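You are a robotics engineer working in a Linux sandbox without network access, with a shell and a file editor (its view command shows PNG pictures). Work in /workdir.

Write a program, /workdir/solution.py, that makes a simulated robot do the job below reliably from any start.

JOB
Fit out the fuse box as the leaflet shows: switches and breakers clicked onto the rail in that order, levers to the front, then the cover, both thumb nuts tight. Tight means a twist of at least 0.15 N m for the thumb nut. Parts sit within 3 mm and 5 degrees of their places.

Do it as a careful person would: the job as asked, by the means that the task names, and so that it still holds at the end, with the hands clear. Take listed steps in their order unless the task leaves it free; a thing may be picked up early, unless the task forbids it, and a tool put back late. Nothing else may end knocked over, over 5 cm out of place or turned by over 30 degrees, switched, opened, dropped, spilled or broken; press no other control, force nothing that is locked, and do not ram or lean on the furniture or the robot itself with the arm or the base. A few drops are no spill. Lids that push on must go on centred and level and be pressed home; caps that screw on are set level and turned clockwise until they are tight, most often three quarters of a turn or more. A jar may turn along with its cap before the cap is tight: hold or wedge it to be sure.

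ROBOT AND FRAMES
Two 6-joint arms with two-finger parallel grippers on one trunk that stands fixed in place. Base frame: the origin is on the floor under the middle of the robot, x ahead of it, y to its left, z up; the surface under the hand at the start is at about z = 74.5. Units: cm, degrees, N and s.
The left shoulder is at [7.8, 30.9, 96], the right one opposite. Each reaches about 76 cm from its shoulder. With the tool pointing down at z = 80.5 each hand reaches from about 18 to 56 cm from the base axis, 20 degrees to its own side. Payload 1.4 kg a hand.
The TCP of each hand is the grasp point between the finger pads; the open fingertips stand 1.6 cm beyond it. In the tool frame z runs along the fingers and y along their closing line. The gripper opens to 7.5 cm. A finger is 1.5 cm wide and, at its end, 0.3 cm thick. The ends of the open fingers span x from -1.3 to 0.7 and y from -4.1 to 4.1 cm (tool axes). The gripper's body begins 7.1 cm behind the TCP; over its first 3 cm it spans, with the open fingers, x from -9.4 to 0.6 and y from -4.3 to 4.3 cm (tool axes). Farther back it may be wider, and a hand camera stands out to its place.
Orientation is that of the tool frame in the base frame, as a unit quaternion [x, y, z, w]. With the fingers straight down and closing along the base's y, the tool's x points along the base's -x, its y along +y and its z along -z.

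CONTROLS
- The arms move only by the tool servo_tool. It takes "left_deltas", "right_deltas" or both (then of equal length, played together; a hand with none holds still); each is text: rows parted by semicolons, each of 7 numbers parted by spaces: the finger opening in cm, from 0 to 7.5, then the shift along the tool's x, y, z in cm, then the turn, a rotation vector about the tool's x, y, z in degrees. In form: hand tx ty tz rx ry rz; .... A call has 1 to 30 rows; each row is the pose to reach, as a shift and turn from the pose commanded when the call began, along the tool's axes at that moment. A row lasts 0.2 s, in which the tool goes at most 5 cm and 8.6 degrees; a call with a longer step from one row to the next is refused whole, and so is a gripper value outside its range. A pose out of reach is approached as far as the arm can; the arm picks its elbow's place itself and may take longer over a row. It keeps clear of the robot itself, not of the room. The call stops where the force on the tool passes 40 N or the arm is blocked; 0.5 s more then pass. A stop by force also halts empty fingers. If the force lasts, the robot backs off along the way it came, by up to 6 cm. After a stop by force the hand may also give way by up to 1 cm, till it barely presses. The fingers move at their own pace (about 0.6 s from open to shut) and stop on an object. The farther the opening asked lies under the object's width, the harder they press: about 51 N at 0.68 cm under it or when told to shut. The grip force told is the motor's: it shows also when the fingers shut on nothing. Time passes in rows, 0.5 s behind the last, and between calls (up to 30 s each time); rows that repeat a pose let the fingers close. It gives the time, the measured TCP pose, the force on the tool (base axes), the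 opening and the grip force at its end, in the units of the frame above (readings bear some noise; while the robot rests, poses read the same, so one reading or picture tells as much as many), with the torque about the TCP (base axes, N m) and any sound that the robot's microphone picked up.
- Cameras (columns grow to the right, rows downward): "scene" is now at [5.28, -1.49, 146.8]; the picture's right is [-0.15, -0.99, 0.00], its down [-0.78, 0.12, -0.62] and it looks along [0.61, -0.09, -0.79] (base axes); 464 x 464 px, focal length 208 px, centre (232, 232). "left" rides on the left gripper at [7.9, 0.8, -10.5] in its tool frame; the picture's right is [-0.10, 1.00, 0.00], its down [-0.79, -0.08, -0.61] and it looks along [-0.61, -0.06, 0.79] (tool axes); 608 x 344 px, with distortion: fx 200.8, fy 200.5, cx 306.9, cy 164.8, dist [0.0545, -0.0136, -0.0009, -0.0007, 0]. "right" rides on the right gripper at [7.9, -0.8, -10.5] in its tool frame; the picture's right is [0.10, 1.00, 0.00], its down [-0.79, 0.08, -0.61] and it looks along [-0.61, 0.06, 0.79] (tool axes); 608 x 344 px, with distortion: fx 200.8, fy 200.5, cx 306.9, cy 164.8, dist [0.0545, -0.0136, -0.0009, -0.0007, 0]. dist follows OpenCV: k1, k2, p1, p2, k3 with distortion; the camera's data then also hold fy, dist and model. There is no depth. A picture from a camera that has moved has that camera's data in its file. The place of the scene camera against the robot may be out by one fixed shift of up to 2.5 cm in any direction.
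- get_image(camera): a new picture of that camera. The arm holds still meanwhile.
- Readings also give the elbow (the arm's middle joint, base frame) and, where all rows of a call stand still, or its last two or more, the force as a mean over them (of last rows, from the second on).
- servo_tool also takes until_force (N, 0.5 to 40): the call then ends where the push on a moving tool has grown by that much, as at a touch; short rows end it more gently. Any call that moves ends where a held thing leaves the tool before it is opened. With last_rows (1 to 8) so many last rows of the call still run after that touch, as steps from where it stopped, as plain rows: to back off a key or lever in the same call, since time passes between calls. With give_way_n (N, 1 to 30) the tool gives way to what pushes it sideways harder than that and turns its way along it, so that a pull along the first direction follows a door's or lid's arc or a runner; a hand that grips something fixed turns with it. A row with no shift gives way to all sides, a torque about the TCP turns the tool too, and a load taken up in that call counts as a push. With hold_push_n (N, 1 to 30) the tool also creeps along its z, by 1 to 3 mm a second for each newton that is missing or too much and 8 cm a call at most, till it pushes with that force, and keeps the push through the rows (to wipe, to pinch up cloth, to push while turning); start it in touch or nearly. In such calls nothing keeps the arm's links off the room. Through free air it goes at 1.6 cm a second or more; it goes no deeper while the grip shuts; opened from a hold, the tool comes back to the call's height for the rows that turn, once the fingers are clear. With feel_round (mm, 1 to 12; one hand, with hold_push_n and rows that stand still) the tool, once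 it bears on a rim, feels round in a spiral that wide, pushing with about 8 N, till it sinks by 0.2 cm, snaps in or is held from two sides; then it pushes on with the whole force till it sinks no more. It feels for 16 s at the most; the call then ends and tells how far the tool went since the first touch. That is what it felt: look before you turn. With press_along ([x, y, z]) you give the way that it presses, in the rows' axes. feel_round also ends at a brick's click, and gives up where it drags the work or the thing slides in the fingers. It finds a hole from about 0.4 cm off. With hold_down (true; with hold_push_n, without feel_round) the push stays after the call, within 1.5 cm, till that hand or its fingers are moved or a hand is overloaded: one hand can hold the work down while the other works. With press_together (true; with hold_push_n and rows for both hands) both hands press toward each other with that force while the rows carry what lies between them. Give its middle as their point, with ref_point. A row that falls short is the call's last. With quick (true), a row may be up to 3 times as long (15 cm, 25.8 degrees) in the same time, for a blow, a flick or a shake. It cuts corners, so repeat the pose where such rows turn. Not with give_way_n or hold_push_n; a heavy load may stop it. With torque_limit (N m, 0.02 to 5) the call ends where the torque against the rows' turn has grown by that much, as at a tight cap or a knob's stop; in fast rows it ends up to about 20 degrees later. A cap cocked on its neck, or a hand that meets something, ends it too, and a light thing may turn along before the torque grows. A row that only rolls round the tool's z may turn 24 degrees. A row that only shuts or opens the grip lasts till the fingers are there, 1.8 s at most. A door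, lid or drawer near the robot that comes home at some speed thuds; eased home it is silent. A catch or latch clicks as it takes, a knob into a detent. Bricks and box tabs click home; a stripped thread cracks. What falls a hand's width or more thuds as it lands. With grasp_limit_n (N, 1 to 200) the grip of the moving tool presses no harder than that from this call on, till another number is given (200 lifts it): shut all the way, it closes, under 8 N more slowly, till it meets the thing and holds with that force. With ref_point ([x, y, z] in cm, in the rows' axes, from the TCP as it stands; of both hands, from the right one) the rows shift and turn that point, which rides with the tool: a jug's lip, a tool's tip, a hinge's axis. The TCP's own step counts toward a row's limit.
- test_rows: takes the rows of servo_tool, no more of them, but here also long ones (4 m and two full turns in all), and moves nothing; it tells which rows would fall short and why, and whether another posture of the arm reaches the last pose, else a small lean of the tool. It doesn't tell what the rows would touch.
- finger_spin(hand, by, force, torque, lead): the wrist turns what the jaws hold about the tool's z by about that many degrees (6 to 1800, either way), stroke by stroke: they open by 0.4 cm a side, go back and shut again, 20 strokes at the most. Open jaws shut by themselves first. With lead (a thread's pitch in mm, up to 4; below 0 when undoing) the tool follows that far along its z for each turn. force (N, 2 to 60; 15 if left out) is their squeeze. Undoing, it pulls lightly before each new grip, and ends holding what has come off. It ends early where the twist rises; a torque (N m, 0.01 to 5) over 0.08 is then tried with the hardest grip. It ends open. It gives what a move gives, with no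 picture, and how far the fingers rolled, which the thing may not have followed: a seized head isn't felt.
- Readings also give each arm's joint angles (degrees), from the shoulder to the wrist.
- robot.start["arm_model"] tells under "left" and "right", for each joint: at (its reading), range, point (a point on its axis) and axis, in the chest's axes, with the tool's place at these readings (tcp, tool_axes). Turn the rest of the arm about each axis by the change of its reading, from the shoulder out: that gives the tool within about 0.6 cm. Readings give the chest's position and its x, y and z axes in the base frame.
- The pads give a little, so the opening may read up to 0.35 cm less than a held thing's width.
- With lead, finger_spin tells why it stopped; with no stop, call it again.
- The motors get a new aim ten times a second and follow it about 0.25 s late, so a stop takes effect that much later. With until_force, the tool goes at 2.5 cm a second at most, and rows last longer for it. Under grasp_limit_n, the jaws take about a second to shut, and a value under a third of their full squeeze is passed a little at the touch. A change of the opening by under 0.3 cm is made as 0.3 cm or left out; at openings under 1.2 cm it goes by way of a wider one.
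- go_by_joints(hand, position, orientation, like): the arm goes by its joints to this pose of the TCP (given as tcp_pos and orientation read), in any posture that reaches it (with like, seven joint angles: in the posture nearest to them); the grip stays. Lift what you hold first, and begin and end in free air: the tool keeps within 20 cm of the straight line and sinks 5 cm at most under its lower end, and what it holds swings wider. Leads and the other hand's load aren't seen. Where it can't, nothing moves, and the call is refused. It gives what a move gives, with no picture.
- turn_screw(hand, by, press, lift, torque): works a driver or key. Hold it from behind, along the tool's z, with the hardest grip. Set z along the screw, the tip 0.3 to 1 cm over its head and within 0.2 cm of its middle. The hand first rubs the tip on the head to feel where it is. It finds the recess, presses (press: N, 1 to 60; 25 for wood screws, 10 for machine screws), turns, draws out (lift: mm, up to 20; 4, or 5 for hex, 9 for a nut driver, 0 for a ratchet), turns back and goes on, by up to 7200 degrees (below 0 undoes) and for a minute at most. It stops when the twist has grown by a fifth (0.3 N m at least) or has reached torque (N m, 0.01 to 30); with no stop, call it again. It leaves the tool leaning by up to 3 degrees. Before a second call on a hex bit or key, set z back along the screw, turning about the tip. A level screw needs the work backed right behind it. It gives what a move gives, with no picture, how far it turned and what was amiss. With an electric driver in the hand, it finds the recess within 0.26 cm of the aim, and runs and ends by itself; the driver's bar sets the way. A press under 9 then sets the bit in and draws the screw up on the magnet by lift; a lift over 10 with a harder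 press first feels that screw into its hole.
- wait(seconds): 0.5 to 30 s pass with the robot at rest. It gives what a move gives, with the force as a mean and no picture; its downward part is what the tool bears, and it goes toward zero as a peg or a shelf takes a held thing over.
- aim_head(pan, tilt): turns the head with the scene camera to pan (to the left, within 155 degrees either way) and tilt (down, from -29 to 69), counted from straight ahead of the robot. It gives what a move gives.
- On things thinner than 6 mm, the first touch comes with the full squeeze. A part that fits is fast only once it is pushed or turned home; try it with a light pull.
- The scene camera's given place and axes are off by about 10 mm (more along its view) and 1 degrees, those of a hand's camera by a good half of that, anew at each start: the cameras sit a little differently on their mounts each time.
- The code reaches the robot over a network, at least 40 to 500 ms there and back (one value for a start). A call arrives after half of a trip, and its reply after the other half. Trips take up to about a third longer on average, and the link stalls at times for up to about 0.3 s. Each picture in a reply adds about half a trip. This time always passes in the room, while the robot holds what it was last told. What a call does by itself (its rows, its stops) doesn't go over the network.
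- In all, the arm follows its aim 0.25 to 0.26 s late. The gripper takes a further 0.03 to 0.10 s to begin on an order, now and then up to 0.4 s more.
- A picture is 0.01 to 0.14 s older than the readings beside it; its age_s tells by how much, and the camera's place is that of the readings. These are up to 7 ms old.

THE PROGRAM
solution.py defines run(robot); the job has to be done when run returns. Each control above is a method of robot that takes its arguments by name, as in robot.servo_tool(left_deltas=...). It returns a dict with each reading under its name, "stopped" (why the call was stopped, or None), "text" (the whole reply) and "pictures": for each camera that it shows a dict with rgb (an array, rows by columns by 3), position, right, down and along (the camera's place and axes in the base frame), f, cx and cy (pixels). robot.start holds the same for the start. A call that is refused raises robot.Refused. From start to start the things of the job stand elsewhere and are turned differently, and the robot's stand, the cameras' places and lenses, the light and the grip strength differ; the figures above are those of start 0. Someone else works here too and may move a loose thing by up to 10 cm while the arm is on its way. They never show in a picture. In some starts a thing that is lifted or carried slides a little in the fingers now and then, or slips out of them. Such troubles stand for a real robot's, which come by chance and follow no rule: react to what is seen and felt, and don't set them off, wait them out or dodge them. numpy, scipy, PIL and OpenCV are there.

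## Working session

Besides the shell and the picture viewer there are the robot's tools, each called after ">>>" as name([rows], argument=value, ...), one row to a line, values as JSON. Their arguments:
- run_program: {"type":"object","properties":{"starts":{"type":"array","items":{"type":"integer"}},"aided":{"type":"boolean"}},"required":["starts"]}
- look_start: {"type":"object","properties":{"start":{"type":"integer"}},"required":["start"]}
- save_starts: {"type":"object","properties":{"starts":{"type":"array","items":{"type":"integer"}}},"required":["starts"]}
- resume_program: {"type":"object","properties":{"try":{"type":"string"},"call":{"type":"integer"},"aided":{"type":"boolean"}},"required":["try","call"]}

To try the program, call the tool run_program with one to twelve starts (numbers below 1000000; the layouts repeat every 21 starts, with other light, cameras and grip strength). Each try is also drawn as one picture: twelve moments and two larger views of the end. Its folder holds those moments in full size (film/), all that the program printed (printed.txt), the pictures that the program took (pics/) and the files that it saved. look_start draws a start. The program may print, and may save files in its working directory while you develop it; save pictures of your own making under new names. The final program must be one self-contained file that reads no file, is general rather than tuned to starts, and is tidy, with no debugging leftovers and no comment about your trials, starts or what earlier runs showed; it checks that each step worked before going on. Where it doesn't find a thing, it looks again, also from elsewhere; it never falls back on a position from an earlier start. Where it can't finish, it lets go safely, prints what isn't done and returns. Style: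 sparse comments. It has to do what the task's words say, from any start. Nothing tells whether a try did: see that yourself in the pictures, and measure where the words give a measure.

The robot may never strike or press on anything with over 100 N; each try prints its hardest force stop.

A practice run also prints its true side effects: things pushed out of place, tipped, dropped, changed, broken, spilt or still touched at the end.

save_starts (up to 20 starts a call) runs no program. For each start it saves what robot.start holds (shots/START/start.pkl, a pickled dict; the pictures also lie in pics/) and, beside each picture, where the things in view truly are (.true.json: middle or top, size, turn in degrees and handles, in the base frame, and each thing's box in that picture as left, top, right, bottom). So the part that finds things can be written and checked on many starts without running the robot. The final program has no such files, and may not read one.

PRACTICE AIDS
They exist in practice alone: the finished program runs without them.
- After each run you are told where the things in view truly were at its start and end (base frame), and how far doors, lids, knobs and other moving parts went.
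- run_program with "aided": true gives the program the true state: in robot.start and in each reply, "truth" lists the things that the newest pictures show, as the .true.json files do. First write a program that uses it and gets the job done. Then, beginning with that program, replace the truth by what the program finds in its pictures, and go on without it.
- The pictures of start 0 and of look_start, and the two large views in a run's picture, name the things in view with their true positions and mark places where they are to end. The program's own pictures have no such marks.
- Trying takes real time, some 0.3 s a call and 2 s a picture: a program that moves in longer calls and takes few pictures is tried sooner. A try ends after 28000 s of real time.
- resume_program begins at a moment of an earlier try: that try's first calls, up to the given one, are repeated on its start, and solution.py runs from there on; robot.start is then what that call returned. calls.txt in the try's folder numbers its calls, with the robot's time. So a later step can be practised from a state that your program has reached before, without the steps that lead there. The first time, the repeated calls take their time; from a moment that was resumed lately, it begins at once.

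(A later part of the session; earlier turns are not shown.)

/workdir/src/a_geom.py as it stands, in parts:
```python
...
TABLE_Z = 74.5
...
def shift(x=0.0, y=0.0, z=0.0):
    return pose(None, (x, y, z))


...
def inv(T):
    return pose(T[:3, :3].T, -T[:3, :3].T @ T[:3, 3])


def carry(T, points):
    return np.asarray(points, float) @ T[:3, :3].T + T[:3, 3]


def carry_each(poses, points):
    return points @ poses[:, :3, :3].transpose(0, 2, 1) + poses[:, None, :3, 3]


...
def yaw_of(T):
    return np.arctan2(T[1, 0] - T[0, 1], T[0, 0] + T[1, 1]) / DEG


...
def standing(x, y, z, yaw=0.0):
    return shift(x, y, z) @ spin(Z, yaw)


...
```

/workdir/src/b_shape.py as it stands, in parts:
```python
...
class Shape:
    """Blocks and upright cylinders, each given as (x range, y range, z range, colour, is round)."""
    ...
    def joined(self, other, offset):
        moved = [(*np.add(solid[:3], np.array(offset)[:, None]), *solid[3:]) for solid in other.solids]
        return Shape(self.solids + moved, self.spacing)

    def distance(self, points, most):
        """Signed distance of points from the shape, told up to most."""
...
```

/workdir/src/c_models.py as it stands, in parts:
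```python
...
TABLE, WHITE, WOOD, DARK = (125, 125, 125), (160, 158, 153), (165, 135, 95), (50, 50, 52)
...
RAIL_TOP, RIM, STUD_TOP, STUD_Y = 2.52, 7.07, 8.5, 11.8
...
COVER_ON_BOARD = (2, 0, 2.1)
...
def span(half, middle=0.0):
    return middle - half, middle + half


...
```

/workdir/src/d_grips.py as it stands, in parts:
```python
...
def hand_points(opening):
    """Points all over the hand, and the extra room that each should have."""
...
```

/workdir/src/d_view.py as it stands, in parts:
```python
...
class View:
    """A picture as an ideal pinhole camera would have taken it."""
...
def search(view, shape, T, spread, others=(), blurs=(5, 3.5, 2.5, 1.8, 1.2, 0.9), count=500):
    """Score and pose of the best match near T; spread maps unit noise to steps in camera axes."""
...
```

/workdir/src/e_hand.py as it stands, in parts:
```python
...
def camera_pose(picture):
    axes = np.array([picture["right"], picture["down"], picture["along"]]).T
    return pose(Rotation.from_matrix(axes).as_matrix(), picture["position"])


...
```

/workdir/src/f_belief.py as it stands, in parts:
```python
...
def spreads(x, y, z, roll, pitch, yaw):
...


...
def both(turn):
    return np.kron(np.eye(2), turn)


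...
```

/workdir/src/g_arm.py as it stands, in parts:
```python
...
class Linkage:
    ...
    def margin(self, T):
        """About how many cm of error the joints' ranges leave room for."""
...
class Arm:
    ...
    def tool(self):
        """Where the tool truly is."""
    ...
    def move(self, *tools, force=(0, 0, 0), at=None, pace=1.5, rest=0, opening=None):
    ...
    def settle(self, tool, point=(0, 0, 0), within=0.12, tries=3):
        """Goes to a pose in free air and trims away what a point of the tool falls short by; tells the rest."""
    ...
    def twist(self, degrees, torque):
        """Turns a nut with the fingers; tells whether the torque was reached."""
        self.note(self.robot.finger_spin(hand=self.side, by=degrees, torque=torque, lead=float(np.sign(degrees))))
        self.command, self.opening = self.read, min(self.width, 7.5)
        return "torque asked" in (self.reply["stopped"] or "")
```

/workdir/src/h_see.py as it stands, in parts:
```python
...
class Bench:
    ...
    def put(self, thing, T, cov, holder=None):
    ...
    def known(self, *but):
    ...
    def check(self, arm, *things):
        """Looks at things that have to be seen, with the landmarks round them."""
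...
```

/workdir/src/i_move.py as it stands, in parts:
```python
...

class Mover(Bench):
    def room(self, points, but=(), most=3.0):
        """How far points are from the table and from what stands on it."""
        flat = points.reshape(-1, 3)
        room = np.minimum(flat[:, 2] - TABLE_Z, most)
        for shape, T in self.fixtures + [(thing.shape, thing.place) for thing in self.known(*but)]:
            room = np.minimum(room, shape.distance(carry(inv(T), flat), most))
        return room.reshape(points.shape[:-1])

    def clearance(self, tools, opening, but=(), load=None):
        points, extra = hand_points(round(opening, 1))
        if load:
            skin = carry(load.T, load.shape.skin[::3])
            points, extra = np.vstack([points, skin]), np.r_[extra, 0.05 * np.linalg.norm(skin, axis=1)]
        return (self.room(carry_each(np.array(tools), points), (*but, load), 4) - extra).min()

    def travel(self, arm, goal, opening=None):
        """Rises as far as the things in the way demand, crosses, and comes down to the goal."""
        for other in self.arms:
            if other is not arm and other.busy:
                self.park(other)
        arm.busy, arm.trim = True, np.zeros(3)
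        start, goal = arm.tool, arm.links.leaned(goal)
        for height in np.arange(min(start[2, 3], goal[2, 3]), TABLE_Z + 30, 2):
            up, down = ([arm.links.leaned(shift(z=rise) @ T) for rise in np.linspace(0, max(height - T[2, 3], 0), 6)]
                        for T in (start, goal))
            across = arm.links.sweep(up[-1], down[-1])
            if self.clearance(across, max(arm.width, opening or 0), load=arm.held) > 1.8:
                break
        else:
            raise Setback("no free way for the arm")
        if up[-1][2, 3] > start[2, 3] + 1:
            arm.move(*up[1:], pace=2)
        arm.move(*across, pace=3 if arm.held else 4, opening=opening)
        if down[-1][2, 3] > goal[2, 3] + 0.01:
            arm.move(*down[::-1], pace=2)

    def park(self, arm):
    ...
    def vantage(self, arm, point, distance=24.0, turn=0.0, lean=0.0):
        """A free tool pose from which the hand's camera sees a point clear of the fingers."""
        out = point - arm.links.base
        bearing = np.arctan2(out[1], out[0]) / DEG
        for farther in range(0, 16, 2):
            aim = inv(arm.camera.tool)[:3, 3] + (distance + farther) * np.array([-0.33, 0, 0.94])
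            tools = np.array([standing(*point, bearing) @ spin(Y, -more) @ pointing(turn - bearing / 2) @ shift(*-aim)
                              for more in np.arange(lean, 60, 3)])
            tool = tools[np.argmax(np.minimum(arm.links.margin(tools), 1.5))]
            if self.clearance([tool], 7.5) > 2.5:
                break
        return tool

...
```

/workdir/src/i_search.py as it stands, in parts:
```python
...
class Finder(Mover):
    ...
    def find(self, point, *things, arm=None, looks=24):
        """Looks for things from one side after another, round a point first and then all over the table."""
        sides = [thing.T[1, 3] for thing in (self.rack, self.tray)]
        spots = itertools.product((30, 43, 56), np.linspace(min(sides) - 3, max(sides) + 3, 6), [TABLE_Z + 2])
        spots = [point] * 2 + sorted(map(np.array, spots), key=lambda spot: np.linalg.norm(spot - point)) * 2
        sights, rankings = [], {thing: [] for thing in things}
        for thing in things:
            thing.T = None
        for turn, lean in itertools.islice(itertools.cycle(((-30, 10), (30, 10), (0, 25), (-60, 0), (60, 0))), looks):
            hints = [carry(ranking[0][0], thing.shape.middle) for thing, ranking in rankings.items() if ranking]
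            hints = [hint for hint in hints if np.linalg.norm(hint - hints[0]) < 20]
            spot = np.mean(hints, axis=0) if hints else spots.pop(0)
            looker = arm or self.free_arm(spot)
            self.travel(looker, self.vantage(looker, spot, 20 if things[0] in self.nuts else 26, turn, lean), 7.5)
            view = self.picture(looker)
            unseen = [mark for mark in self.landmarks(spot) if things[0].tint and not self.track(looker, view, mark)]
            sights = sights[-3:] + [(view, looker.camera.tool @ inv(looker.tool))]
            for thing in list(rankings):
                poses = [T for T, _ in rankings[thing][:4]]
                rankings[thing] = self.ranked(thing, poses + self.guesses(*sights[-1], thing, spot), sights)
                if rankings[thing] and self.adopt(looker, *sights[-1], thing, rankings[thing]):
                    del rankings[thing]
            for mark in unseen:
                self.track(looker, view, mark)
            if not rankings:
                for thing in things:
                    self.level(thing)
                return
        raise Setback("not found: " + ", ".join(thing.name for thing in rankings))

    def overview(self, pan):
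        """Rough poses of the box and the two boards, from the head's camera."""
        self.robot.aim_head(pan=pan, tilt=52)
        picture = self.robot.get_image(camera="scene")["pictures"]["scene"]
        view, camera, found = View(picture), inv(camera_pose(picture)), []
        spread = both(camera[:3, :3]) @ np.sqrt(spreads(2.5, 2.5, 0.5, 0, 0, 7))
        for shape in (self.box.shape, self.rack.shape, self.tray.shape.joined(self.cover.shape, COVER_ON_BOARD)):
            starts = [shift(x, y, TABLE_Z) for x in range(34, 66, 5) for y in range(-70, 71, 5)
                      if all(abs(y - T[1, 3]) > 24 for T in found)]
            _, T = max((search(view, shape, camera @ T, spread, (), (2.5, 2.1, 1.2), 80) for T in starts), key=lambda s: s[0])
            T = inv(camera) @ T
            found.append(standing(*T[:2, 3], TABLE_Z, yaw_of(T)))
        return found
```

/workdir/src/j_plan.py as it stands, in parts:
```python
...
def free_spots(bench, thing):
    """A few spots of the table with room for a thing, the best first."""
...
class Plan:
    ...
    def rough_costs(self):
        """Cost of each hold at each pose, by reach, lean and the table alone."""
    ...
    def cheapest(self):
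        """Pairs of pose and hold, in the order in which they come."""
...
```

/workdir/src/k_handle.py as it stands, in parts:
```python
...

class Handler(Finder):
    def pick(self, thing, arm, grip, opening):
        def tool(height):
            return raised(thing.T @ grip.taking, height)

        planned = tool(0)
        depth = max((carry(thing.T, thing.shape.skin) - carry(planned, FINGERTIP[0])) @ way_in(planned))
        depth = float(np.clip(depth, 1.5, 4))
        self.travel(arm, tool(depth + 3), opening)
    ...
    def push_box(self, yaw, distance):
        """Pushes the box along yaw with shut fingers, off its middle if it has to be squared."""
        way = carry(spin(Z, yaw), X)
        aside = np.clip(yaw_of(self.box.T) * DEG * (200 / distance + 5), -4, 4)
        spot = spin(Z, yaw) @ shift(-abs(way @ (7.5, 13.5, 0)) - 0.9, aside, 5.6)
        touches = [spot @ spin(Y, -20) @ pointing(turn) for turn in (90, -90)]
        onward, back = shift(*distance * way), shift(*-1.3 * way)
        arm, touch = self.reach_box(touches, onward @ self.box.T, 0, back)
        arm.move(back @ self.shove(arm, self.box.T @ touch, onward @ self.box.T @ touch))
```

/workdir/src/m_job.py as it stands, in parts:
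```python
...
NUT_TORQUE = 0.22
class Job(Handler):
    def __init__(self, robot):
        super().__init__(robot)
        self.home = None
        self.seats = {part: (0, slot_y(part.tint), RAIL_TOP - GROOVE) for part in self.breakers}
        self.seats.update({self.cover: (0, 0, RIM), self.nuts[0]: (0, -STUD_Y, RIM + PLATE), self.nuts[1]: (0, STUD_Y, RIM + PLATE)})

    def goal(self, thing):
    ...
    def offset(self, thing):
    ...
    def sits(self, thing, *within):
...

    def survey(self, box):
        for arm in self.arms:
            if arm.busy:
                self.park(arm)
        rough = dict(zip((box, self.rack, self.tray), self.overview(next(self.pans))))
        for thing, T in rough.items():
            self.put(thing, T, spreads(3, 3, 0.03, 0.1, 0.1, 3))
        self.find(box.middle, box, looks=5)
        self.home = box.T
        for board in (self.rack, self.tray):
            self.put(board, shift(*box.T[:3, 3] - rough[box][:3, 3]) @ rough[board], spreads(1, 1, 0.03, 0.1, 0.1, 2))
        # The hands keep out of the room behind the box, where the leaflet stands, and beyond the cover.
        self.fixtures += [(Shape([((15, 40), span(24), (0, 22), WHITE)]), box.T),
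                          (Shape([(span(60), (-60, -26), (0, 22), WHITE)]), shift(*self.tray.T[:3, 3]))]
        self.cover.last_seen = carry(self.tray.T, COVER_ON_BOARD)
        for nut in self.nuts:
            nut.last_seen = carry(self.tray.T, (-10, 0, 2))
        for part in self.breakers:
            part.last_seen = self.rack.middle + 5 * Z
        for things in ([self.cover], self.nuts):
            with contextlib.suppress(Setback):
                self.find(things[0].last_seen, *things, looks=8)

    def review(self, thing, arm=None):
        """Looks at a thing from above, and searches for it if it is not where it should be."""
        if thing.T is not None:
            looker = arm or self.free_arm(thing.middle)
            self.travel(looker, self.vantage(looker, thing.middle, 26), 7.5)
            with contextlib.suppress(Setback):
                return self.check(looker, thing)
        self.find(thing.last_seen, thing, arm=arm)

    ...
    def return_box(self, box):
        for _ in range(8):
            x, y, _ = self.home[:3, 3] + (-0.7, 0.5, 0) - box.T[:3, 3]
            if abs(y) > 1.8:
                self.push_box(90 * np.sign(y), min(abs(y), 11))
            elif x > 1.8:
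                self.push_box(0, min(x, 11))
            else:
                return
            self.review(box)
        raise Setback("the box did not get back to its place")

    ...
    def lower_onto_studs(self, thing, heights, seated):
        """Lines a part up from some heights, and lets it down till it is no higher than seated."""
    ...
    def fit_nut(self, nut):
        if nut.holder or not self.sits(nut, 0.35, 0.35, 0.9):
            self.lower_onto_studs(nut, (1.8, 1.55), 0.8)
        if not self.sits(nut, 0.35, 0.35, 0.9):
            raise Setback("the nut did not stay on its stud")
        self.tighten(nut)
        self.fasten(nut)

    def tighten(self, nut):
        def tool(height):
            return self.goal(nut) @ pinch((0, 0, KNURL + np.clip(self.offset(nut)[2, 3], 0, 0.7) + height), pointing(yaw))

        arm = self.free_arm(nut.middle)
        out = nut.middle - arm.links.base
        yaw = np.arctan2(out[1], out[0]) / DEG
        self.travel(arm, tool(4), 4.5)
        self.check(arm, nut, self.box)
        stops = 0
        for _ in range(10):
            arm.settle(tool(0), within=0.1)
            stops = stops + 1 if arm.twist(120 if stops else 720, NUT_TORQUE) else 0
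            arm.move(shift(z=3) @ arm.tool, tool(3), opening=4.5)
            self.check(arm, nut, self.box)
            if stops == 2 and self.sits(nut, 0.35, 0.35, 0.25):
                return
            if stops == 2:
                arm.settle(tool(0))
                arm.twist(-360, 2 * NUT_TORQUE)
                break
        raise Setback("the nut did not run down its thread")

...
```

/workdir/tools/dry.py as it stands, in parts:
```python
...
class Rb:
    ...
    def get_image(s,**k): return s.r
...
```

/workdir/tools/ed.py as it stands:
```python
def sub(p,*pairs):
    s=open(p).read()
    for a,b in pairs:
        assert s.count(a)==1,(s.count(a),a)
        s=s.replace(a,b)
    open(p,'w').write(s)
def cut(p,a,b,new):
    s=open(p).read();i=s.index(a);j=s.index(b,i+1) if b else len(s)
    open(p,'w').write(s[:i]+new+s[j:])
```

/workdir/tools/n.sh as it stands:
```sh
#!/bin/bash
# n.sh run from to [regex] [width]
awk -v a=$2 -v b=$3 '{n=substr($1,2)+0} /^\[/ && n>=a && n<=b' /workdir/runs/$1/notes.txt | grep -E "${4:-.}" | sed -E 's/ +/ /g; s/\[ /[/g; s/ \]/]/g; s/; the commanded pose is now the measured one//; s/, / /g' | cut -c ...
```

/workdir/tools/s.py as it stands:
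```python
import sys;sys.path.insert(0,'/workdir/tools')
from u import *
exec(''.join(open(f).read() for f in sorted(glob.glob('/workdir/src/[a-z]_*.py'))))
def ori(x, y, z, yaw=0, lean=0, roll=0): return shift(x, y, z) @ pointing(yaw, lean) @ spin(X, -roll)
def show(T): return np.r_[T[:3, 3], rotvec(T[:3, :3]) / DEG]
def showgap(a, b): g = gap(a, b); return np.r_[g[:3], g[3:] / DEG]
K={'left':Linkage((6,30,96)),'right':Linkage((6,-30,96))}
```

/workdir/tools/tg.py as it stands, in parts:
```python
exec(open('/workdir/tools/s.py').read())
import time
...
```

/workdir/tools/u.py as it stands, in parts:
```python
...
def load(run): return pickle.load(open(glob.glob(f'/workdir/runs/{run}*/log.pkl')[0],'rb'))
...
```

```bash
cd /workdir && cat > /tmp/p.py <<'E'
exec(open('tools/ed.py').read())
cut('src/i_search.py','    def overview(self, pan):',None,'''    def overview(self, pan):
        """Rough poses of the box and the two boards, which stand side by side, from the head's camera."""
        self.robot.aim_head(pan=pan, tilt=52)
        picture = self.robot.get_image(camera="scene")["pictures"]["scene"]
        view, camera = View(picture), inv(camera_pose(picture))
        spread = both(camera[:3, :3]) @ np.sqrt(spreads(2.5, 2.5, 0.5, 0, 0, 7))

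        def best_near(shape, y):
            score, T = max((search(view, shape, camera @ shift(x, y, TABLE_Z), spread, (), (2.5, 2.1, 1.2), 80)
                            for x in range(34, 66, 5)), key=lambda found: found[0])
            return score, inv(camera) @ T

        shapes = self.box.shape, self.rack.shape, self.tray.shape.joined(self.cover.shape, COVER_ON_BOARD)
        layouts = itertools.product(*([best_near(shape, y) for y in range(-70, 71, 5)] for shape in shapes))
        layouts = [layout for layout in layouts if np.diff(np.sort([T[1, 3] for _, T in layout])).min() > 24]
        best = max(layouts, key=lambda layout: sum(score for score, _ in layout))
        return [standing(*T[:2, 3], TABLE_Z, yaw_of(T)) for _, T in best]
''')
sub('src/i_search.py',
('''        sides = [thing.T[1, 3] for thing in (self.rack, self.tray)]
        spots = itertools.product((30, 43, 56), np.linspace(min(sides) - 3, max(sides) + 3, 6), [TABLE_Z + 2])
''','''        right, left = sorted(board.T[1, 3] for board in (self.rack, self.tray))
        spots = itertools.product((32, 44, 56), np.linspace(right - 3, left + 3, 6), [TABLE_Z + 2])
'''),
('''            hints = [carry(ranking[0][0], thing.shape.middle) for thing, ranking in rankings.items() if ranking]
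''','''            hints = [carry(T, thing.shape.middle) for thing in rankings for T, votes in rankings[thing][:1] if votes.sum() > 0.45]
'''),
('''            spot = np.mean(hints, axis=0) if hints else spots.pop(0)
''','''            spot = np.clip(np.mean(hints, axis=0) if hints else spots.pop(0), (28, right - 14, TABLE_Z), (62, left + 14, 99))
'''))
sub('src/i_move.py',
('''class Mover(Bench):
    def room(self, points, but=(), most=3.0):
        """How far points are from the table and from what stands on it."""
        flat = points.reshape(-1, 3)
        room = np.minimum(flat[:, 2] - TABLE_Z, most)
        for shape, T in self.fixtures + [(thing.shape, thing.place) for thing in self.known(*but)]:
            room = np.minimum(room, shape.distance(carry(inv(T), flat), most))
        return room.reshape(points.shape[:-1])

    def clearance(self, tools, opening, but=(), load=None):
        points, extra = hand_points(round(opening, 1))
''','''ABOVE_ALL = TABLE_Z + STUD_TOP


class Mover(Bench):
    def clearance(self, tools, opening, but=(), load=None, floor=TABLE_Z):
        """How far the hand and its load keep from the things, and above a floor."""
        points, extra = hand_points(round(opening, 1))
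'''),
('''        return (self.room(carry_each(np.array(tools), points), (*but, load), 4) - extra).min()
''','''        points = carry_each(np.array(tools), points).reshape(-1, 3)
        room = points[:, 2] - floor
        for shape, T in self.fixtures + [(thing.shape, thing.place) for thing in self.known(load, *but)]:
            room = np.minimum(room, shape.distance(carry(inv(T), points), 4))
        return (room.reshape(-1, len(extra)) - extra).min()
'''),
("load=arm.held) > 1.8","load=arm.held, floor=ABOVE_ALL) > 1.8"),
("if self.clearance([tool], 7.5) > 2.5:","if self.clearance([tool], 7.5, floor=ABOVE_ALL) > 2:"))
sub('src/g_arm.py',
('''        """Turns a nut with the fingers; tells whether the torque was reached."""''','''        """Turns a nut with the fingers; tells how far they rolled and whether the torque was reached."""'''),
('''        return "torque asked" in (self.reply["stopped"] or "")''','''        return self.reply.get("fingers rolled", 0), "torque asked" in (self.reply["stopped"] or "")'''))
sub('src/k_handle.py',
('onward, back = shift(*distance * way), shift(*-1.3 * way)','onward, back = shift(*(distance - OVERRUN) * way), shift(*-1.6 * way)'),
('class Handler(Finder):','OVERRUN = 1.8  # the soft arm springs on by this much once the box slides\n\n\nclass Handler(Finder):'))
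cut('src/m_job.py','    def survey(self, box):','    def review(','''    def survey(self, box):
        self.home, self.fixtures = None, self.fixtures[:1]
        for arm in self.arms:
            if arm.busy:
                self.park(arm)
        rough = dict(zip((box, self.rack, self.tray), self.overview(next(self.pans))))
        for thing, T in rough.items():
            self.put(thing, T, spreads(3, 3, 0.03, 0.1, 0.1, 3))
        self.find(box.middle, box, looks=5)
        for board in (self.rack, self.tray):
            self.put(board, shift(*box.T[:3, 3] - rough[box][:3, 3]) @ rough[board], spreads(1, 1, 0.03, 0.1, 0.1, 2))
        # The hands keep out of the room behind the box, where the leaflet stands, and beyond the boards.
        right = min(self.rack.T[1, 3], self.tray.T[1, 3])
        self.fixtures += [(Shape([((15, 40), span(24), (0, 22), WHITE)]), box.T),
                          (Shape([((0, 100), (right - 60, right - 26), (0, 22), WHITE)]), shift(z=TABLE_Z))]
        self.find(carry(self.tray.T, COVER_ON_BOARD), self.cover, looks=6)
        self.home = box.T
        for part in self.breakers:
            part.last_seen = self.rack.middle + 5 * Z
        for nut in self.nuts:
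            nut.last_seen = carry(self.tray.T, (-10, 0, 2))
        with contextlib.suppress(Setback):
            self.find(self.nuts[0].last_seen, *self.nuts, looks=8)

''')
sub('src/m_job.py',
('''            x, y, _ = self.home[:3, 3] + (-0.7, 0.5, 0) - box.T[:3, 3]
            if abs(y) > 1.8:
                self.push_box(90 * np.sign(y), min(abs(y), 11))
            elif x > 1.8:
                self.push_box(0, min(x, 11))
''','''            x, y, _ = self.home[:3, 3] + (-0.5, 0.5, 0) - box.T[:3, 3]
            if abs(y) > 2.1:
                self.push_box(90 * np.sign(y), abs(y) / np.ceil(abs(y) / 13))
            elif x > 2.1:
                self.push_box(0, x / np.ceil(x / 13))
'''),
('''            self.lower_onto_studs(nut, (1.8, 1.55), 0.8)
''','''            self.rolled = 0
            self.lower_onto_studs(nut, (1.8, 1.55), 0.8)
'''),
('        self.home = None\n        self.seats','        self.home, self.rolled = None, 0\n        self.seats'),
('''        for _ in range(10):
            arm.settle(tool(0), within=0.1)
            stops = stops + 1 if arm.twist(120 if stops else 720, NUT_TORQUE) else 0
            arm.move(shift(z=3) @ arm.tool, tool(3), opening=4.5)
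            self.check(arm, nut, self.box)
            if stops == 2 and self.sits(nut, 0.35, 0.35, 0.25):
                return
''','''        for _ in range(10):
            arm.settle(tool(0), within=0.1)
            rolled, tight = arm.twist(720, NUT_TORQUE)
            self.rolled += rolled
            stops = stops + 1 if tight else 0
            arm.move(shift(z=3) @ arm.tool, tool(3), opening=4.5)
            self.check(arm, nut, self.box)
            if stops == 2 and self.offset(nut)[2, 3] < (0.3 if self.rolled > 1440 else 0.1):
                return
'''))
E
python3 /tmp/p.py && tools/b.sh e7
```

```text
(no output)
```

>>> run_program(starts=[1,8,2,18], aided=true)

```text
start 1: the program ran to its end; ended at 669 s after 365 calls; force stops 0; side effects: none; picture: runs/013_start1/film.png
truly, at the start (base frame, cm): fuse box cover middle [49.3, -36.0, 77.5], turned -92.0 degrees; red main switch middle [51.6, 36.5, 79.3], turned -91.0 degrees; orange safety switch middle [52.0, 51.5, 79.3], turned -91.0 degrees; purple breaker middle [40.1, 41.3, 79.3], turned -91.0 degrees; yellow breaker middle [40.4, 52.8, 79.3], turned -91.0 degrees; blue breaker middle [51.8, 44.0, 79.3], turned -91.0 degrees; black breaker middle [40.0, 35.8, 79.3], turned -91.0 degrees; green breaker middle [40.3, 47.1, 79.3], turned -91.0 degrees; thumb nut middle [37.6, -30.5, 76.6], turned -171.0 degrees; thumb nut middle [35.0, -42.9, 75.6], turned 179.0 degrees; breaker board middle [46.0, 44.1, 75.3], turned -91.0 degrees; fuse box middle [49.0, -2.5, 78.8], turned -90.0 degrees; cover board middle [47.3, -35.9, 75.5], turned -92.0 degrees
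truly, at the end (base frame, cm): fuse box cover middle [48.7, -1.9, 82.6], turned -92.0 degrees; red main switch middle [48.9, 4.3, 80.2], turned -92.0 degrees; orange safety switch middle [48.8, 0.7, 80.2], turned -92.0 degrees; purple breaker middle [48.7, -2.0, 80.2], turned -92.0 degrees; yellow breaker middle [48.6, -3.8, 80.2], turned -92.0 degrees; blue breaker middle [48.5, -5.6, 80.2], turned -92.0 degrees; black breaker middle [48.4, -7.4, 80.2], turned -92.0 degrees; green breaker middle [48.4, -9.2, 80.2], turned -92.0 degrees; thumb nut middle [37.6, -30.8, 76.6], turned -82.0 degrees; thumb nut middle [35.0, -42.9, 75.6], turned 179.0 degrees; breaker board middle [46.0, 44.1, 75.3], turned -91.0 degrees; cover board middle [47.3, -35.9, 75.5], turned -92.0 degrees; polishing rag middle [38.2, -82.9, 96.1], its own corners [[24.5, -96.2, 96.1], [50.5, -96.6, 96.1], [51.3, -70.4, 96.1], [25.2, -69.9, 96.1]], 100% lying open
truly, parts that move: vice handle turns from 0 (shut) to 4900 (open) degrees: 0 at the start, 0 to 0 on the way, 0 at the end; vice jaw slides from -2 (shut) to 55 (open) mm: -2 at the start, -2 to -2 on the way, -2 at the end
thumb nut, try 1: the thumb nut can't be gripped where it is
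thumb nut, try 2: the thumb nut can't be gripped where it is
thumb nut, try 3: the thumb nut can't be gripped where it is
thumb nut, try 4: the thumb nut can't be gripped where it is
thumb nut, try 5: the thumb nut can't be gripped where it is
Not done: tighten the right nut; tighten the left nut
365 calls cpu 120

start 8: the program ran to its end; ended at 612 s after 348 calls; force stops 0; side effects: none; picture: runs/013_start8/film.png
truly, at the start (base frame, cm): fuse box cover middle [48.5, -35.5, 77.5], turned -90.0 degrees; red main switch middle [53.6, 35.2, 79.3], turned -91.0 degrees; orange safety switch middle [53.8, 50.2, 79.3], turned -91.0 degrees; purple breaker middle [42.1, 39.8, 79.3], turned -91.0 degrees; yellow breaker middle [42.2, 51.3, 79.3], turned -91.0 degrees; blue breaker middle [53.7, 42.7, 79.3], turned -91.0 degrees; black breaker middle [42.0, 34.3, 79.3], turned -91.0 degrees; green breaker middle [42.1, 45.6, 79.3], turned -91.0 degrees; thumb nut middle [35.9, -31.0, 76.0], turned 133.0 degrees; thumb nut middle [27.4, -39.6, 75.7], turned 164.0 degrees; cover board middle [46.5, -35.5, 75.5], turned -90.0 degrees; breaker board middle [47.9, 42.8, 75.3], turned -91.0 degrees; polishing rag middle [38.2, -82.9, 96.1], its own corners [[24.5, -96.2, 96.1], [50.5, -96.6, 96.1], [51.3, -70.4, 96.1], [25.2, -69.9, 96.1]], 100% lying open
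truly, at the end (base frame, cm): fuse box cover middle [48.2, -2.3, 82.6], turned -91.0 degrees; red main switch middle [48.3, 3.9, 80.2], turned -90.0 degrees; orange safety switch middle [48.2, 0.3, 80.2], turned -90.0 degrees; purple breaker middle [48.2, -2.4, 80.2], turned -91.0 degrees; yellow breaker middle [48.2, -4.2, 80.2], turned -90.0 degrees; blue breaker middle [48.2, -6.0, 80.2], turned -90.0 degrees; black breaker middle [48.2, -7.8, 80.2], turned -90.0 degrees; green breaker middle [48.2, -9.6, 80.2], turned -90.0 degrees; thumb nut middle [35.9, -31.0, 76.0], turned 133.0 degrees; thumb nut middle [27.4, -39.6, 75.7], turned 164.0 degrees; breaker board middle [47.9, 42.8, 75.3], turned -91.0 degrees; cover board middle [46.5, -35.5, 75.5], turned -90.0 degrees; polishing rag middle [38.2, -82.9, 96.1], its own corners [[24.5, -96.2, 96.1], [50.5, -96.6, 96.1], [51.3, -70.4, 96.1], [25.2, -69.9, 96.1]], 100% lying open
truly, parts that move: vice handle turns from 0 (shut) to 4900 (open) degrees: 0 at the start, 0 to 0 on the way, 0 at the end; vice jaw slides from -2 (shut) to 55 (open) mm: -2 at the start, -2 to -2 on the way, -2 at the end
thumb nut, try 1: the thumb nut can't be gripped where it is
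thumb nut, try 2: the thumb nut can't be gripped where it is
thumb nut, try 3: the thumb nut can't be gripped where it is
thumb nut, try 4: a pose is out of reach
thumb nut, try 5: a pose is out of reach
Not done: tighten the right nut; tighten the left nut
348 calls cpu 108

start 2: the program ran to its end; ended at 1082 s after 478 calls; force stops 0; side effects: none; picture: runs/013_start2/film.png
truly, at the start (base frame, cm): fuse box cover middle [53.5, -46.5, 77.5], turned -90.0 degrees; red main switch middle [59.0, 26.5, 79.3], turned -94.0 degrees; orange safety switch middle [60.0, 41.4, 79.3], turned -94.0 degrees; purple breaker middle [47.8, 31.7, 79.3], turned -94.0 degrees; yellow breaker middle [48.5, 43.2, 79.3], turned -94.0 degrees; blue breaker middle [59.5, 33.9, 79.3], turned -94.0 degrees; black breaker middle [47.4, 26.2, 79.3], turned -94.0 degrees; green breaker middle [48.1, 37.5, 79.3], turned -94.0 degrees; thumb nut middle [43.0, -41.5, 76.8], turned -90.0 degrees; thumb nut middle [43.6, -48.2, 76.6], turned 0.0 degrees; fuse box middle [54.0, -12.5, 78.8], turned -90.0 degrees; breaker board middle [53.7, 34.3, 75.3], turned -94.0 degrees; cover board middle [51.5, -46.5, 75.5], turned -90.0 degrees
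truly, at the end (base frame, cm): fuse box cover middle [53.1, -11.4, 82.6], turned -91.0 degrees; red main switch middle [53.2, -5.0, 80.2], turned -91.0 degrees; orange safety switch middle [53.1, -8.6, 80.2], turned -91.0 degrees; purple breaker middle [53.1, -11.3, 80.2], turned -91.0 degrees; yellow breaker middle [53.1, -13.1, 80.2], turned -91.0 degrees; blue breaker middle [53.0, -14.9, 80.2], turned -91.0 degrees; black breaker middle [53.0, -16.7, 80.2], turned -90.0 degrees; green breaker middle [53.0, -18.5, 80.2], turned -91.0 degrees; thumb nut middle [52.9, -23.1, 83.4], turned -154.0 degrees; thumb nut middle [43.6, -48.0, 76.6], turned 90.0 degrees; cover board middle [51.5, -46.5, 75.5], turned -90.0 degrees; breaker board middle [53.7, 34.3, 75.3], turned -94.0 degrees
truly, parts that move: vice handle turns from 0 (shut) to 4900 (open) degrees: 0 at the start, 0 to 0 on the way, 0 at the end; vice jaw slides from -2 (shut) to 55 (open) mm: -2 at the start, -2 to -2 on the way, -2 at the end
thumb nut, try 1: the thumb nut is not where it should be
thumb nut, try 2: the thumb nut can't be gripped where it is
thumb nut, try 3: the thumb nut can't be gripped where it is
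thumb nut, try 4: the thumb nut can't be gripped where it is
thumb nut, try 5: the thumb nut can't be gripped where it is
Not done: tighten the left nut
478 calls cpu 140

start 18: the program ran to its end; ended at 725 s after 443 calls; force stops 0; side effects: none; picture: runs/013_start18/film.png
truly, at the start (base frame, cm): fuse box cover middle [53.5, -50.5, 77.5], turned -90.0 degrees; red main switch middle [60.0, 22.3, 79.3], turned -87.0 degrees; orange safety switch middle [59.3, 37.3, 79.3], turned -87.0 degrees; purple breaker middle [48.2, 26.3, 79.3], turned -87.0 degrees; yellow breaker middle [47.7, 37.7, 79.3], turned -87.0 degrees; blue breaker middle [59.7, 29.8, 79.3], turned -87.0 degrees; black breaker middle [48.5, 20.8, 79.3], turned -87.0 degrees; green breaker middle [48.0, 32.0, 79.3], turned -87.0 degrees; thumb nut middle [43.0, -45.5, 76.8], turned -90.0 degrees; thumb nut middle [38.0, -56.9, 75.7], turned 52.0 degrees; fuse box middle [54.0, -17.5, 78.8], turned -90.0 degrees; breaker board middle [53.9, 29.5, 75.3], turned -87.0 degrees; cover board middle [51.5, -50.5, 75.5], turned -90.0 degrees; vice handle middle [59.3, 69.0, 77.7], turned to 0.0 degrees (shut 0.0, open 4900.0)
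truly, at the end (base frame, cm): fuse box cover middle [53.8, -15.9, 82.6], turned -90.0 degrees; red main switch middle [53.9, -9.8, 80.2], turned -90.0 degrees; orange safety switch middle [53.9, -13.4, 80.2], turned -90.0 degrees; purple breaker middle [53.9, -16.1, 80.2], turned -90.0 degrees; yellow breaker middle [53.9, -17.9, 80.2], turned -90.0 degrees; blue breaker middle [53.9, -19.7, 80.2], turned -90.0 degrees; black breaker middle [53.9, -21.5, 80.2], turned -90.0 degrees; green breaker middle [53.9, -23.3, 80.2], turned -90.0 degrees; thumb nut middle [43.0, -45.5, 76.8], turned -90.0 degrees; thumb nut middle [38.0, -56.9, 75.7], turned 52.0 degrees; cover board middle [51.5, -50.5, 75.5], turned -90.0 degrees; breaker board middle [53.8, 29.5, 75.3], turned -87.0 degrees; fuse box middle [53.9, -16.1, 78.8], turned -90.0 degrees
truly, parts that move: vice handle turns from 0 (shut) to 4900 (open) degrees: 0 at the start, 0 to 0 on the way, 0 at the end; vice jaw slides from -2 (shut) to 55 (open) mm: -2 at the start, -2 to -2 on the way, -2 at the end
thumb nut, try 1: the thumb nut can't be gripped where it is
thumb nut, try 2: the thumb nut can't be gripped where it is
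thumb nut, try 3: the thumb nut can't be gripped where it is
thumb nut, try 4: the thumb nut can't be gripped where it is
thumb nut, try 5: the thumb nut can't be gripped where it is
Not done: tighten the right nut; tighten the left nut
443 calls cpu 122
```

```bash
cd /workdir; for s in 1 8 2 18; do echo "== $s"; tools/n.sh 013_start$s 0 900 'RANK thumb|PLAN thumb|SETBACK|STEP fit_nut|NOFIT thumb' 230 | uniq | head -42; done
```

```text
== 1
[16] RANK thumb nut 19 [37.5 -30.6 76.6] t92 y7 [2.4]; [35.1 -43.1 75.7] t75 y80 [1.5]; [38. -30.6 76.1] t6 y-1 [1.1]; cpu 22
[16] RANK thumb nut 19 [37.5 -30.6 76.6] t92 y7 [2.4]; [35.1 -43.1 75.7] t75 y80 [1.5]; [38. -30.6 76.1] t6 y-1 [1.1]; cpu 25
[18] RANK thumb nut 34 [37.6 -30.5 76.7] t93 y7 [2.4 2.1]; [38.1 -30.4 76.] t5 y-1 [1.1 1.2]; [35.1 -43.1 75.7] t75 y80 [1.6 -0.1]; cpu 28
[18] RANK thumb nut 19 [35.1 -43.1 75.7] t75 y80 [1.6 -0.1]; [35.4 -42.4 76.] t168 y127 [0.1 0.5]; [35.2 -41.1 75.9] t11 y-53 [-0.1 0.4]; cpu 30
[20] RANK thumb nut 22 [35. -43. 75.8] t75 y81 [1.6 -0.1 0.8]; [35.1 -42.4 75.6] t168 y147 [0.1 0.6 0.3]; [35.4 -41.8 75.9] t71 y-128 [-0. 0.1 0.9]; cpu 34
[329] STEP fit_nut thumb nut
[329] SETBACK the thumb nut can't be gripped where it is
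[333] RANK thumb nut 29 [37.4 -30.7 76.6] t94 y7 [2.2]; [37.8 -30.7 76.2] t11 y149 [1.1]; [38.7 -30.5 76.6] t90 y-170 [0.6]; cpu 94
[335] RANK thumb nut 39 [37.4 -30.6 76.7] t94 y9 [2.2 2.1]; [37.5 -30.6 76.4] t30 y-60 [0.9 2.1]; [37.8 -30.7 76.3] t10 y149 [1.3 0.8]; cpu 97
[335] SETBACK the thumb nut can't be gripped where it is
[338] RANK thumb nut 27 [37.4 -30.6 76.7] t93 y7 [2.5]; [37.8 -30.6 76.2] t13 y147 [1.]; [38.8 -30.4 76.5] t80 y-174 [0.4]; cpu 101
[340] RANK thumb nut 40 [37.5 -30.6 76.7] t94 y9 [2.5 2.1]; [37.6 -30.6 76.4] t30 y61 [0.8 2.2]; [37.9 -30.7 76.2] t11 y146 [1. 0.7]; cpu 104
[340] SETBACK the thumb nut can't be gripped where it is
[343] RANK thumb nut 21 [37.4 -30.6 76.7] t91 y6 [2.2]; [37.8 -30.6 76.2] t12 y177 [1.]; [37.7 -30.1 76.6] t97 y-40 [0.3]; cpu 107
[345] RANK thumb nut 40 [37.5 -30.6 76.7] t92 y7 [2.2 2.3]; [37.6 -30.5 76.4] t30 y179 [1. 2.]; [37.8 -30.7 76.3] t11 y177 [1. 0.6]; cpu 111
[345] SETBACK the thumb nut can't be gripped where it is
[348] RANK thumb nut 30 [37.5 -30.6 76.6] t93 y7 [2.2]; [37.9 -30.6 76.1] t13 y87 [1.1]; [37.8 -30.1 76.4] t97 y-39 [0.3]; cpu 114
[350] RANK thumb nut 39 [37.5 -30.6 76.7] t94 y8 [2.2 2.]; [37.9 -30.7 76.2] t12 y87 [1. 0.7]; [38. -30.5 77.1] t161 y-136 [0.1 0.7]; cpu 117
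[350] SETBACK the thumb nut can't be gripped where it is
== 8
[16] RANK thumb nut 37 [27.4 -40.1 75.9] t86 y74 [2.7]; [35.9 -31.3 76.1] t107 y-154 [1.2]; [27.8 -38.6 76.2] t93 y-105 [1.]; cpu 21
[16] RANK thumb nut 37 [27.4 -40.1 75.9] t86 y74 [2.7]; [35.9 -31.3 76.1] t107 y-154 [1.2]; [27.8 -38.6 76.2] t93 y-105 [1.]; cpu 24
[18] RANK thumb nut 58 [27.2 -40.1 76.2] t87 y75 [2.7 2.2]; [35.9 -31.2 75.9] t105 y-155 [1.2 2.3]; [35.7 -31.3 76.1] t175 y-8 [-0.3 2.2]; cpu 27
[18] RANK thumb nut 42 [35.9 -31.2 75.9] t105 y-155 [1.2 2.3]; [35.7 -31.3 76.1] t175 y-75 [-0.2 2.2]; [35.4 -30.8 75.7] t74 y-95 [-0.3 0.9]; cpu 30
[308] STEP fit_nut thumb nut
[308] SETBACK the thumb nut can't be gripped where it is
[312] RANK thumb nut 18 [27.4 -40. 75.7] t88 y73 [2.3]; [27.7 -38.6 75.9] t97 y-101 [0.7]; [27.4 -39. 75.5] t12 y-1 [0.4]; cpu 87
[314] RANK thumb nut 30 [27.3 -39.9 76.] t88 y73 [2.3 2.2]; [27.5 -39.8 75.6] t66 y93 [1.2 2.4]; [27.5 -39.3 75.3] t12 y-1 [0.4 0.3]; cpu 89
[314] SETBACK the thumb nut can't be gripped where it is
[318] RANK thumb nut 14 [27.5 -39.9 75.6] t87 y72 [2.3]; [27.7 -38.5 75.8] t96 y-100 [0.8]; [27.8 -38.6 75.6] t66 y-116 [0.6]; cpu 93
[320] RANK thumb nut 32 [27.4 -39.8 76.] t88 y71 [2.3 2.2]; [27.6 -39.8 75.6] t65 y91 [1.4 2.4]; [27.9 -38.6 75.5] t67 y-116 [0.7 0.4]; cpu 95
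[320] SETBACK the thumb nut can't be gripped where it is
[324] RANK thumb nut 19 [27.5 -39.9 75.6] t87 y74 [2.2]; [27.6 -38.5 75.9] t98 y-90 [0.4]; [27.7 -39.4 75.2] t14 y146 [0.2]; cpu 99
[326] RANK thumb nut 31 [27.3 -39.9 76.] t87 y74 [2.2 2.2]; [27.6 -39.8 75.6] t65 y88 [1.6 2.4]; [27.8 -39.4 75.2] t16 y146 [0.2 0.2]; cpu 102
[326] SETBACK a pose is out of reach
[330] RANK thumb nut 17 [27.5 -39.9 75.6] t86 y74 [2.3]; [27.7 -38.5 75.7] t94 y-96 [1.3]; cpu 104
[332] RANK thumb nut 34 [27.4 -39.8 76.] t87 y73 [2.3 2.1]; [27.6 -39.8 75.5] t64 y92 [1.3 2.5]; [27.7 -38.5 75.7] t94 y-96 [1.3 -0.2]; cpu 107
[332] SETBACK a pose is out of reach
== 2
[16] RANK thumb nut 32 [43. -42. 76.5] t1 y60 [2.3]; [42.4 -41.9 77.3] t95 y-6 [0.6]; [43.7 -42. 77.2] t86 y176 [0.4]; cpu 22
[16] RANK thumb nut 32 [43. -42. 76.5] t1 y60 [2.3]; [42.4 -41.9 77.3] t95 y-6 [0.6]; [43.7 -42. 77.2] t86 y176 [0.4]; cpu 25
[18] RANK thumb nut 47 [43.1 -41.8 76.6] t1 y60 [2.3 2.4]; [42.4 -41.8 77.4] t96 y-3 [0.6 0.7]; [43.1 -41.8 77.1] t174 y-124 [0.4 0.5]; cpu 28
[18] RANK thumb nut 46 [42.1 -48. 78.4] t33 y95 [0.4 0.8]; [43.9 -47.5 76.2] t72 y179 [0. 0.4]; [43.1 -47.5 76.4] t15 y-32 [-0.2 0.5]; cpu 34
[348] STEP fit_nut thumb nut
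[348] PLAN thumb nut r w2.4 at [43. -42. 78.] z[0. -0. -1.] m5.6 c0.1 > r w2.4 at [39. -15. 85.] z[-0. -0. -1.] m6.0 c0.1 2 0.9s
[359] PLAN thumb nut r w2.4 at [39. -15. 85.] z[0. -0. -1.] m6.0 c0.1 1 0.9s
[408] STEP fit_nut thumb nut
[408] PLAN thumb nut r w2.4 at [42. -47. 80.] z[0.2 -0.5 -0.8] m7.4 c0.4 > r w2.4 at [38. 8. 85.] z[-0. -0. -1.] m2.4 c0.3 2 0.8s
[412] NOFIT thumb nut q0.51/90/x1 q0.57/91/x1 at [42.27 -48.47 77.25 -31.7 19.05 91.81] chg [0. 0. 0. 0. 0. 0.] 0.2s
[412] SETBACK the thumb nut is not where it should be
[418] RANK thumb nut 31 [43.5 -48.1 76.6] t86 y179 [2.7]; [43. -48. 76.3] t20 y59 [0.9]; [42.2 -48.1 76.7] t93 y-1 [0.7]; cpu 113
[420] RANK thumb nut 46 [43.6 -48. 76.7] t85 y-180 [2.7 2.6]; [43.4 -48. 77.] t160 y-160 [0.3 2.5]; [43.1 -48.1 76.2] t21 y59 [0.8 1.]; cpu 116
[420] SETBACK the thumb nut can't be gripped where it is
[424] RANK thumb nut 31 [43.6 -48.1 76.6] t87 y180 [2.6]; [42.2 -48.1 76.7] t91 y2 [0.6]; [42.8 -47.4 77.] t100 y-75 [0.5]; cpu 119
[426] RANK thumb nut 50 [43.6 -48.1 76.7] t86 y-179 [2.6 2.6]; [43.5 -48.1 77.] t160 y-157 [0.1 2.5]; [43.2 -48.2 76.2] t20 y-89 [0.7 1.1]; cpu 123
[426] SETBACK the thumb nut can't be gripped where it is
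[430] RANK thumb nut 32 [43.7 -48.1 76.6] t86 y180 [2.5]; [42.3 -48.1 76.7] t87 y5 [0.6]; [43.1 -48.2 76.7] t162 y-12 [0.6]; cpu 126
[432] RANK thumb nut 53 [43.6 -48.1 76.7] t86 y-179 [2.5 2.6]; [43.5 -48.1 76.9] t158 y-7 [0.2 2.6]; [42.3 -48.1 76.7] t89 y3 [0.6 0.6]; cpu 129
[432] SETBACK the thumb nut can't be gripped where it is
[436] RANK thumb nut 30 [43.7 -48.1 76.6] t85 y179 [2.7]; [43.1 -48.2 76.8] t162 y-161 [0.5]; [42.3 -48.1 76.7] t93 y0 [0.5]; cpu 132
[438] RANK thumb nut 46 [43.7 -48.1 76.7] t85 y-180 [2.7 2.6]; [43.5 -48.1 77.] t159 y108 [0.3 2.5]; [43.2 -48.2 76.2] t20 y-29 [0.6 0.9]; cpu 136
[438] SETBACK the thumb nut can't be gripped where it is
== 18
[16] RANK thumb nut 45 [38. -57.3 76.2] t92 y-35 [2.5]; [43. -46. 76.8] t1 y-150 [1.8]; [38.3 -57.1 76.3] t6 y-170 [0.8]; cpu 21
[16] RANK thumb nut 45 [38. -57.3 76.2] t92 y-35 [2.5]; [43. -46. 76.8] t1 y-150 [1.8]; [38.3 -57.1 76.3] t6 y-170 [0.8]; cpu 24
[18] RANK thumb nut 47 [38. -57.3 76.] t94 y-35 [2.5 1.6]; [43. -45.8 76.8] t0 y-150 [1.8 0.3]; [37.6 -56.9 76.1] t9 y-170 [0.8 0.1]; cpu 27
[18] RANK thumb nut 29 [43. -45.8 76.8] t0 y-150 [1.8 0.3]; [41.9 -46.2 76.8] t177 y-174 [0.3 -0.1]; [42.5 -46.7 76.6] t85 y53 [-0.5 0.6]; cpu 29
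[367] STEP fit_nut thumb nut
[367] SETBACK the thumb nut can't be gripped where it is
[371] RANK thumb nut 33 [37.6 -56.9 76.2] t94 y-36 [2.5]; [37.9 -57.1 75.8] t9 y-151 [1.2]; [38. -56.5 76.4] t97 y-83 [0.6]; cpu 93
[373] RANK thumb nut 34 [37.7 -57.1 76.] t95 y-35 [2.5 1.6]; [37.5 -56.2 75.] t11 y139 [0.6 1.4]; [37.7 -57.3 75.9] t10 y-151 [1. 0.3]; cpu 96
[373] SETBACK the thumb nut can't be gripped where it is
[377] RANK thumb nut 33 [37.6 -57. 76.1] t93 y-38 [2.3]; [37.9 -57.3 75.6] t12 y148 [1.5]; [38.1 -56.7 76.2] t98 y-83 [0.7]; cpu 100
[379] RANK thumb nut 33 [37.7 -57.1 76.1] t95 y-37 [2.3 1.5]; [37.4 -56.2 75.1] t13 y8 [0.6 1.]; [37.9 -57.3 75.6] t12 y148 [1.3 -0.]; cpu 103
[379] SETBACK the thumb nut can't be gripped where it is
[383] RANK thumb nut 29 [37.7 -57. 76.1] t93 y-37 [2.5]; [37.9 -57.2 75.6] t14 y-31 [1.1]; [37.8 -56.5 75.5] t88 y-143 [0.5]; cpu 107
[385] RANK thumb nut 35 [37.7 -57. 76.1] t95 y-35 [2.5 1.9]; [37.9 -57.2 75.6] t16 y-32 [1.3 0.6]; [37.6 -56.3 75.6] t165 y-144 [0.3 0.7]; cpu 110
[385] SETBACK the thumb nut can't be gripped where it is
[389] RANK thumb nut 29 [37.7 -57. 76.] t93 y-37 [2.4]; [37.7 -57. 75.9] t28 y59 [2.4]; [38. -57.3 75.6] t7 y-152 [1.3]; cpu 113
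[391] RANK thumb nut 44 [37.7 -57. 76.1] t95 y-36 [2.4 1.8]; [37.8 -57.1 75.8] t34 y55 [2.4 0.6]; [37.4 -56.2 75.1] t7 y-152 [1.3 0.5]; cpu 117
[391] SETBACK the thumb nut can't be gripped where it is
```

```bash
cd /workdir && cat > tools/off.py <<'E'
exec(open('/workdir/tools/s.py').read())
import time
class R0:
    Refused=KeyError
    def __init__(s,start): s.start=start
def bench_at(run,n):
    d=load(run);b=Job(R0(d['start']))
    e=next(e for e in d['log'][:n][::-1] if 'world' in e)
    todo=list(b.things)
    for name,T in e['world']:
        t=next(t for t in todo if t.name==name);todo.remove(t);b.put(t,T,spreads(.3,.3,.03,.1,.1,1))
    return b,d
def chain(p):
    out=[]
    for s,h in p.cheapest():
        arm,g=p.holds[h];T=p.poses[s]@g.T
        out.append(f'{arm.side[0]} w{g.width:.1f} at {np.round(T[:3,3])} z{np.round(T[:3,2],1)} m{arm.links.margin(T):.1f} c{p.costs[s,h]:.1f}')
    return ' > '.join(out)
E
cat > /tmp/t.py <<'E'
exec(open('tools/off.py').read())
b,d=bench_at('013_start2',420)
for t in b.known(): print(t.name,show(t.T))
nut=[n for n in b.nuts if n.T is not None][0]
class P(Plan):
    def __init__(s,*a):
        try: super().__init__(*a)
        except Setback as e: print(e)
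p=P(b,nut,b.goal(nut))
c0=p.rough_costs()
print(np.isfinite(c0[0]).sum(),np.isfinite(p.costs[0]).sum(),np.isfinite(p.costs[1]).sum(),len(p.openings))
for k,(arm,g) in enumerate(p.holds):
    T=nut.T@g.T
    if arm.side=='right' and abs(T[2,1])<.15 and T[2,2]<0:
        pts,extra=hand_points(3.4);print(T[:3,2],'low',(carry(T,pts)[:,2]-extra).min().round(2),arm.links.margin(T).round(1),c0[0,k].round(1),p.costs[0,k].round(1))
print(free_spots(b,nut))
E
python3 /tmp/t.py
```

```text
fuse box [38.24 -3.43 74.59 -0.18  0.13  0.5 ]
breaker board [53.52 34.63 74.43  0.07  0.03 -3.8 ]
cover board [ 51.58 -46.57  74.45  -0.05   0.09   0.31]
thumb nut [  45.03  -47.98   76.59  120.75    1.18 -132.98]
the thumb nut can't be gripped where it is
27 27 82 0
[ 1.    0.01 -0.1 ] low 67.56 -14.5 inf inf
[ 0.94  0.01 -0.35] low 69.67 -11.0 inf inf
[ 0.81  0.01 -0.58] low 71.98 -8.7 inf inf
[ 0.64  0.01 -0.77] low 74.59 -7.6 inf inf
[ 0.41  0.01 -0.91] low 75.69 -7.4 inf inf
[ 0.16  0.01 -0.99] low 75.79 -7.8 inf inf
[-0.1  0.  -1. ] low 75.82 -8.6 inf inf
[-0.35  0.   -0.94] low 75.67 -9.7 inf inf
[-0.58 -0.   -0.81] low 75.61 -10.9 inf inf
[-0.77 -0.01 -0.64] low 74.96 -12.2 inf inf
[-0.91 -0.01 -0.41] low 70.84 -13.5 inf inf
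[-0.99 -0.01 -0.16] low 67.07 -14.9 inf inf
[-0.99 -0.01 -0.16] low 68.17 -13.0 inf inf
[-0.91 -0.01 -0.41] low 70.24 -10.5 inf inf
[-0.77 -0.01 -0.64] low 72.65 -7.9 inf inf
[-0.58 -0.   -0.81] low 75.3 -5.4 inf inf
[-0.35  0.   -0.94] low 75.71 -0.3 inf inf
[-0.1  0.  -1. ] low 75.83 3.9 1.1 1.1
[ 0.16  0.01 -0.99] low 75.77 5.8 0.9 0.9
[ 0.41  0.01 -0.91] low 75.65 7.3 0.9 0.9
[ 0.64  0.01 -0.77] low 75.6 8.6 1.0 1.0
[ 0.81  0.01 -0.58] low 73.86 7.2 inf inf
[ 0.94  0.01 -0.35] low 69.8 3.6 inf inf
[ 1.    0.01 -0.1 ] low 66.16 -5.5 inf inf
[array([ 31.  , -46.57,  74.5 ]), array([ 34.  , -28.57,  74.5 ]), array([34.  , 43.43, 74.5 ]), array([37.  , 19.43, 74.5 ]), array([34.  , 31.43, 74.5 ])]
```

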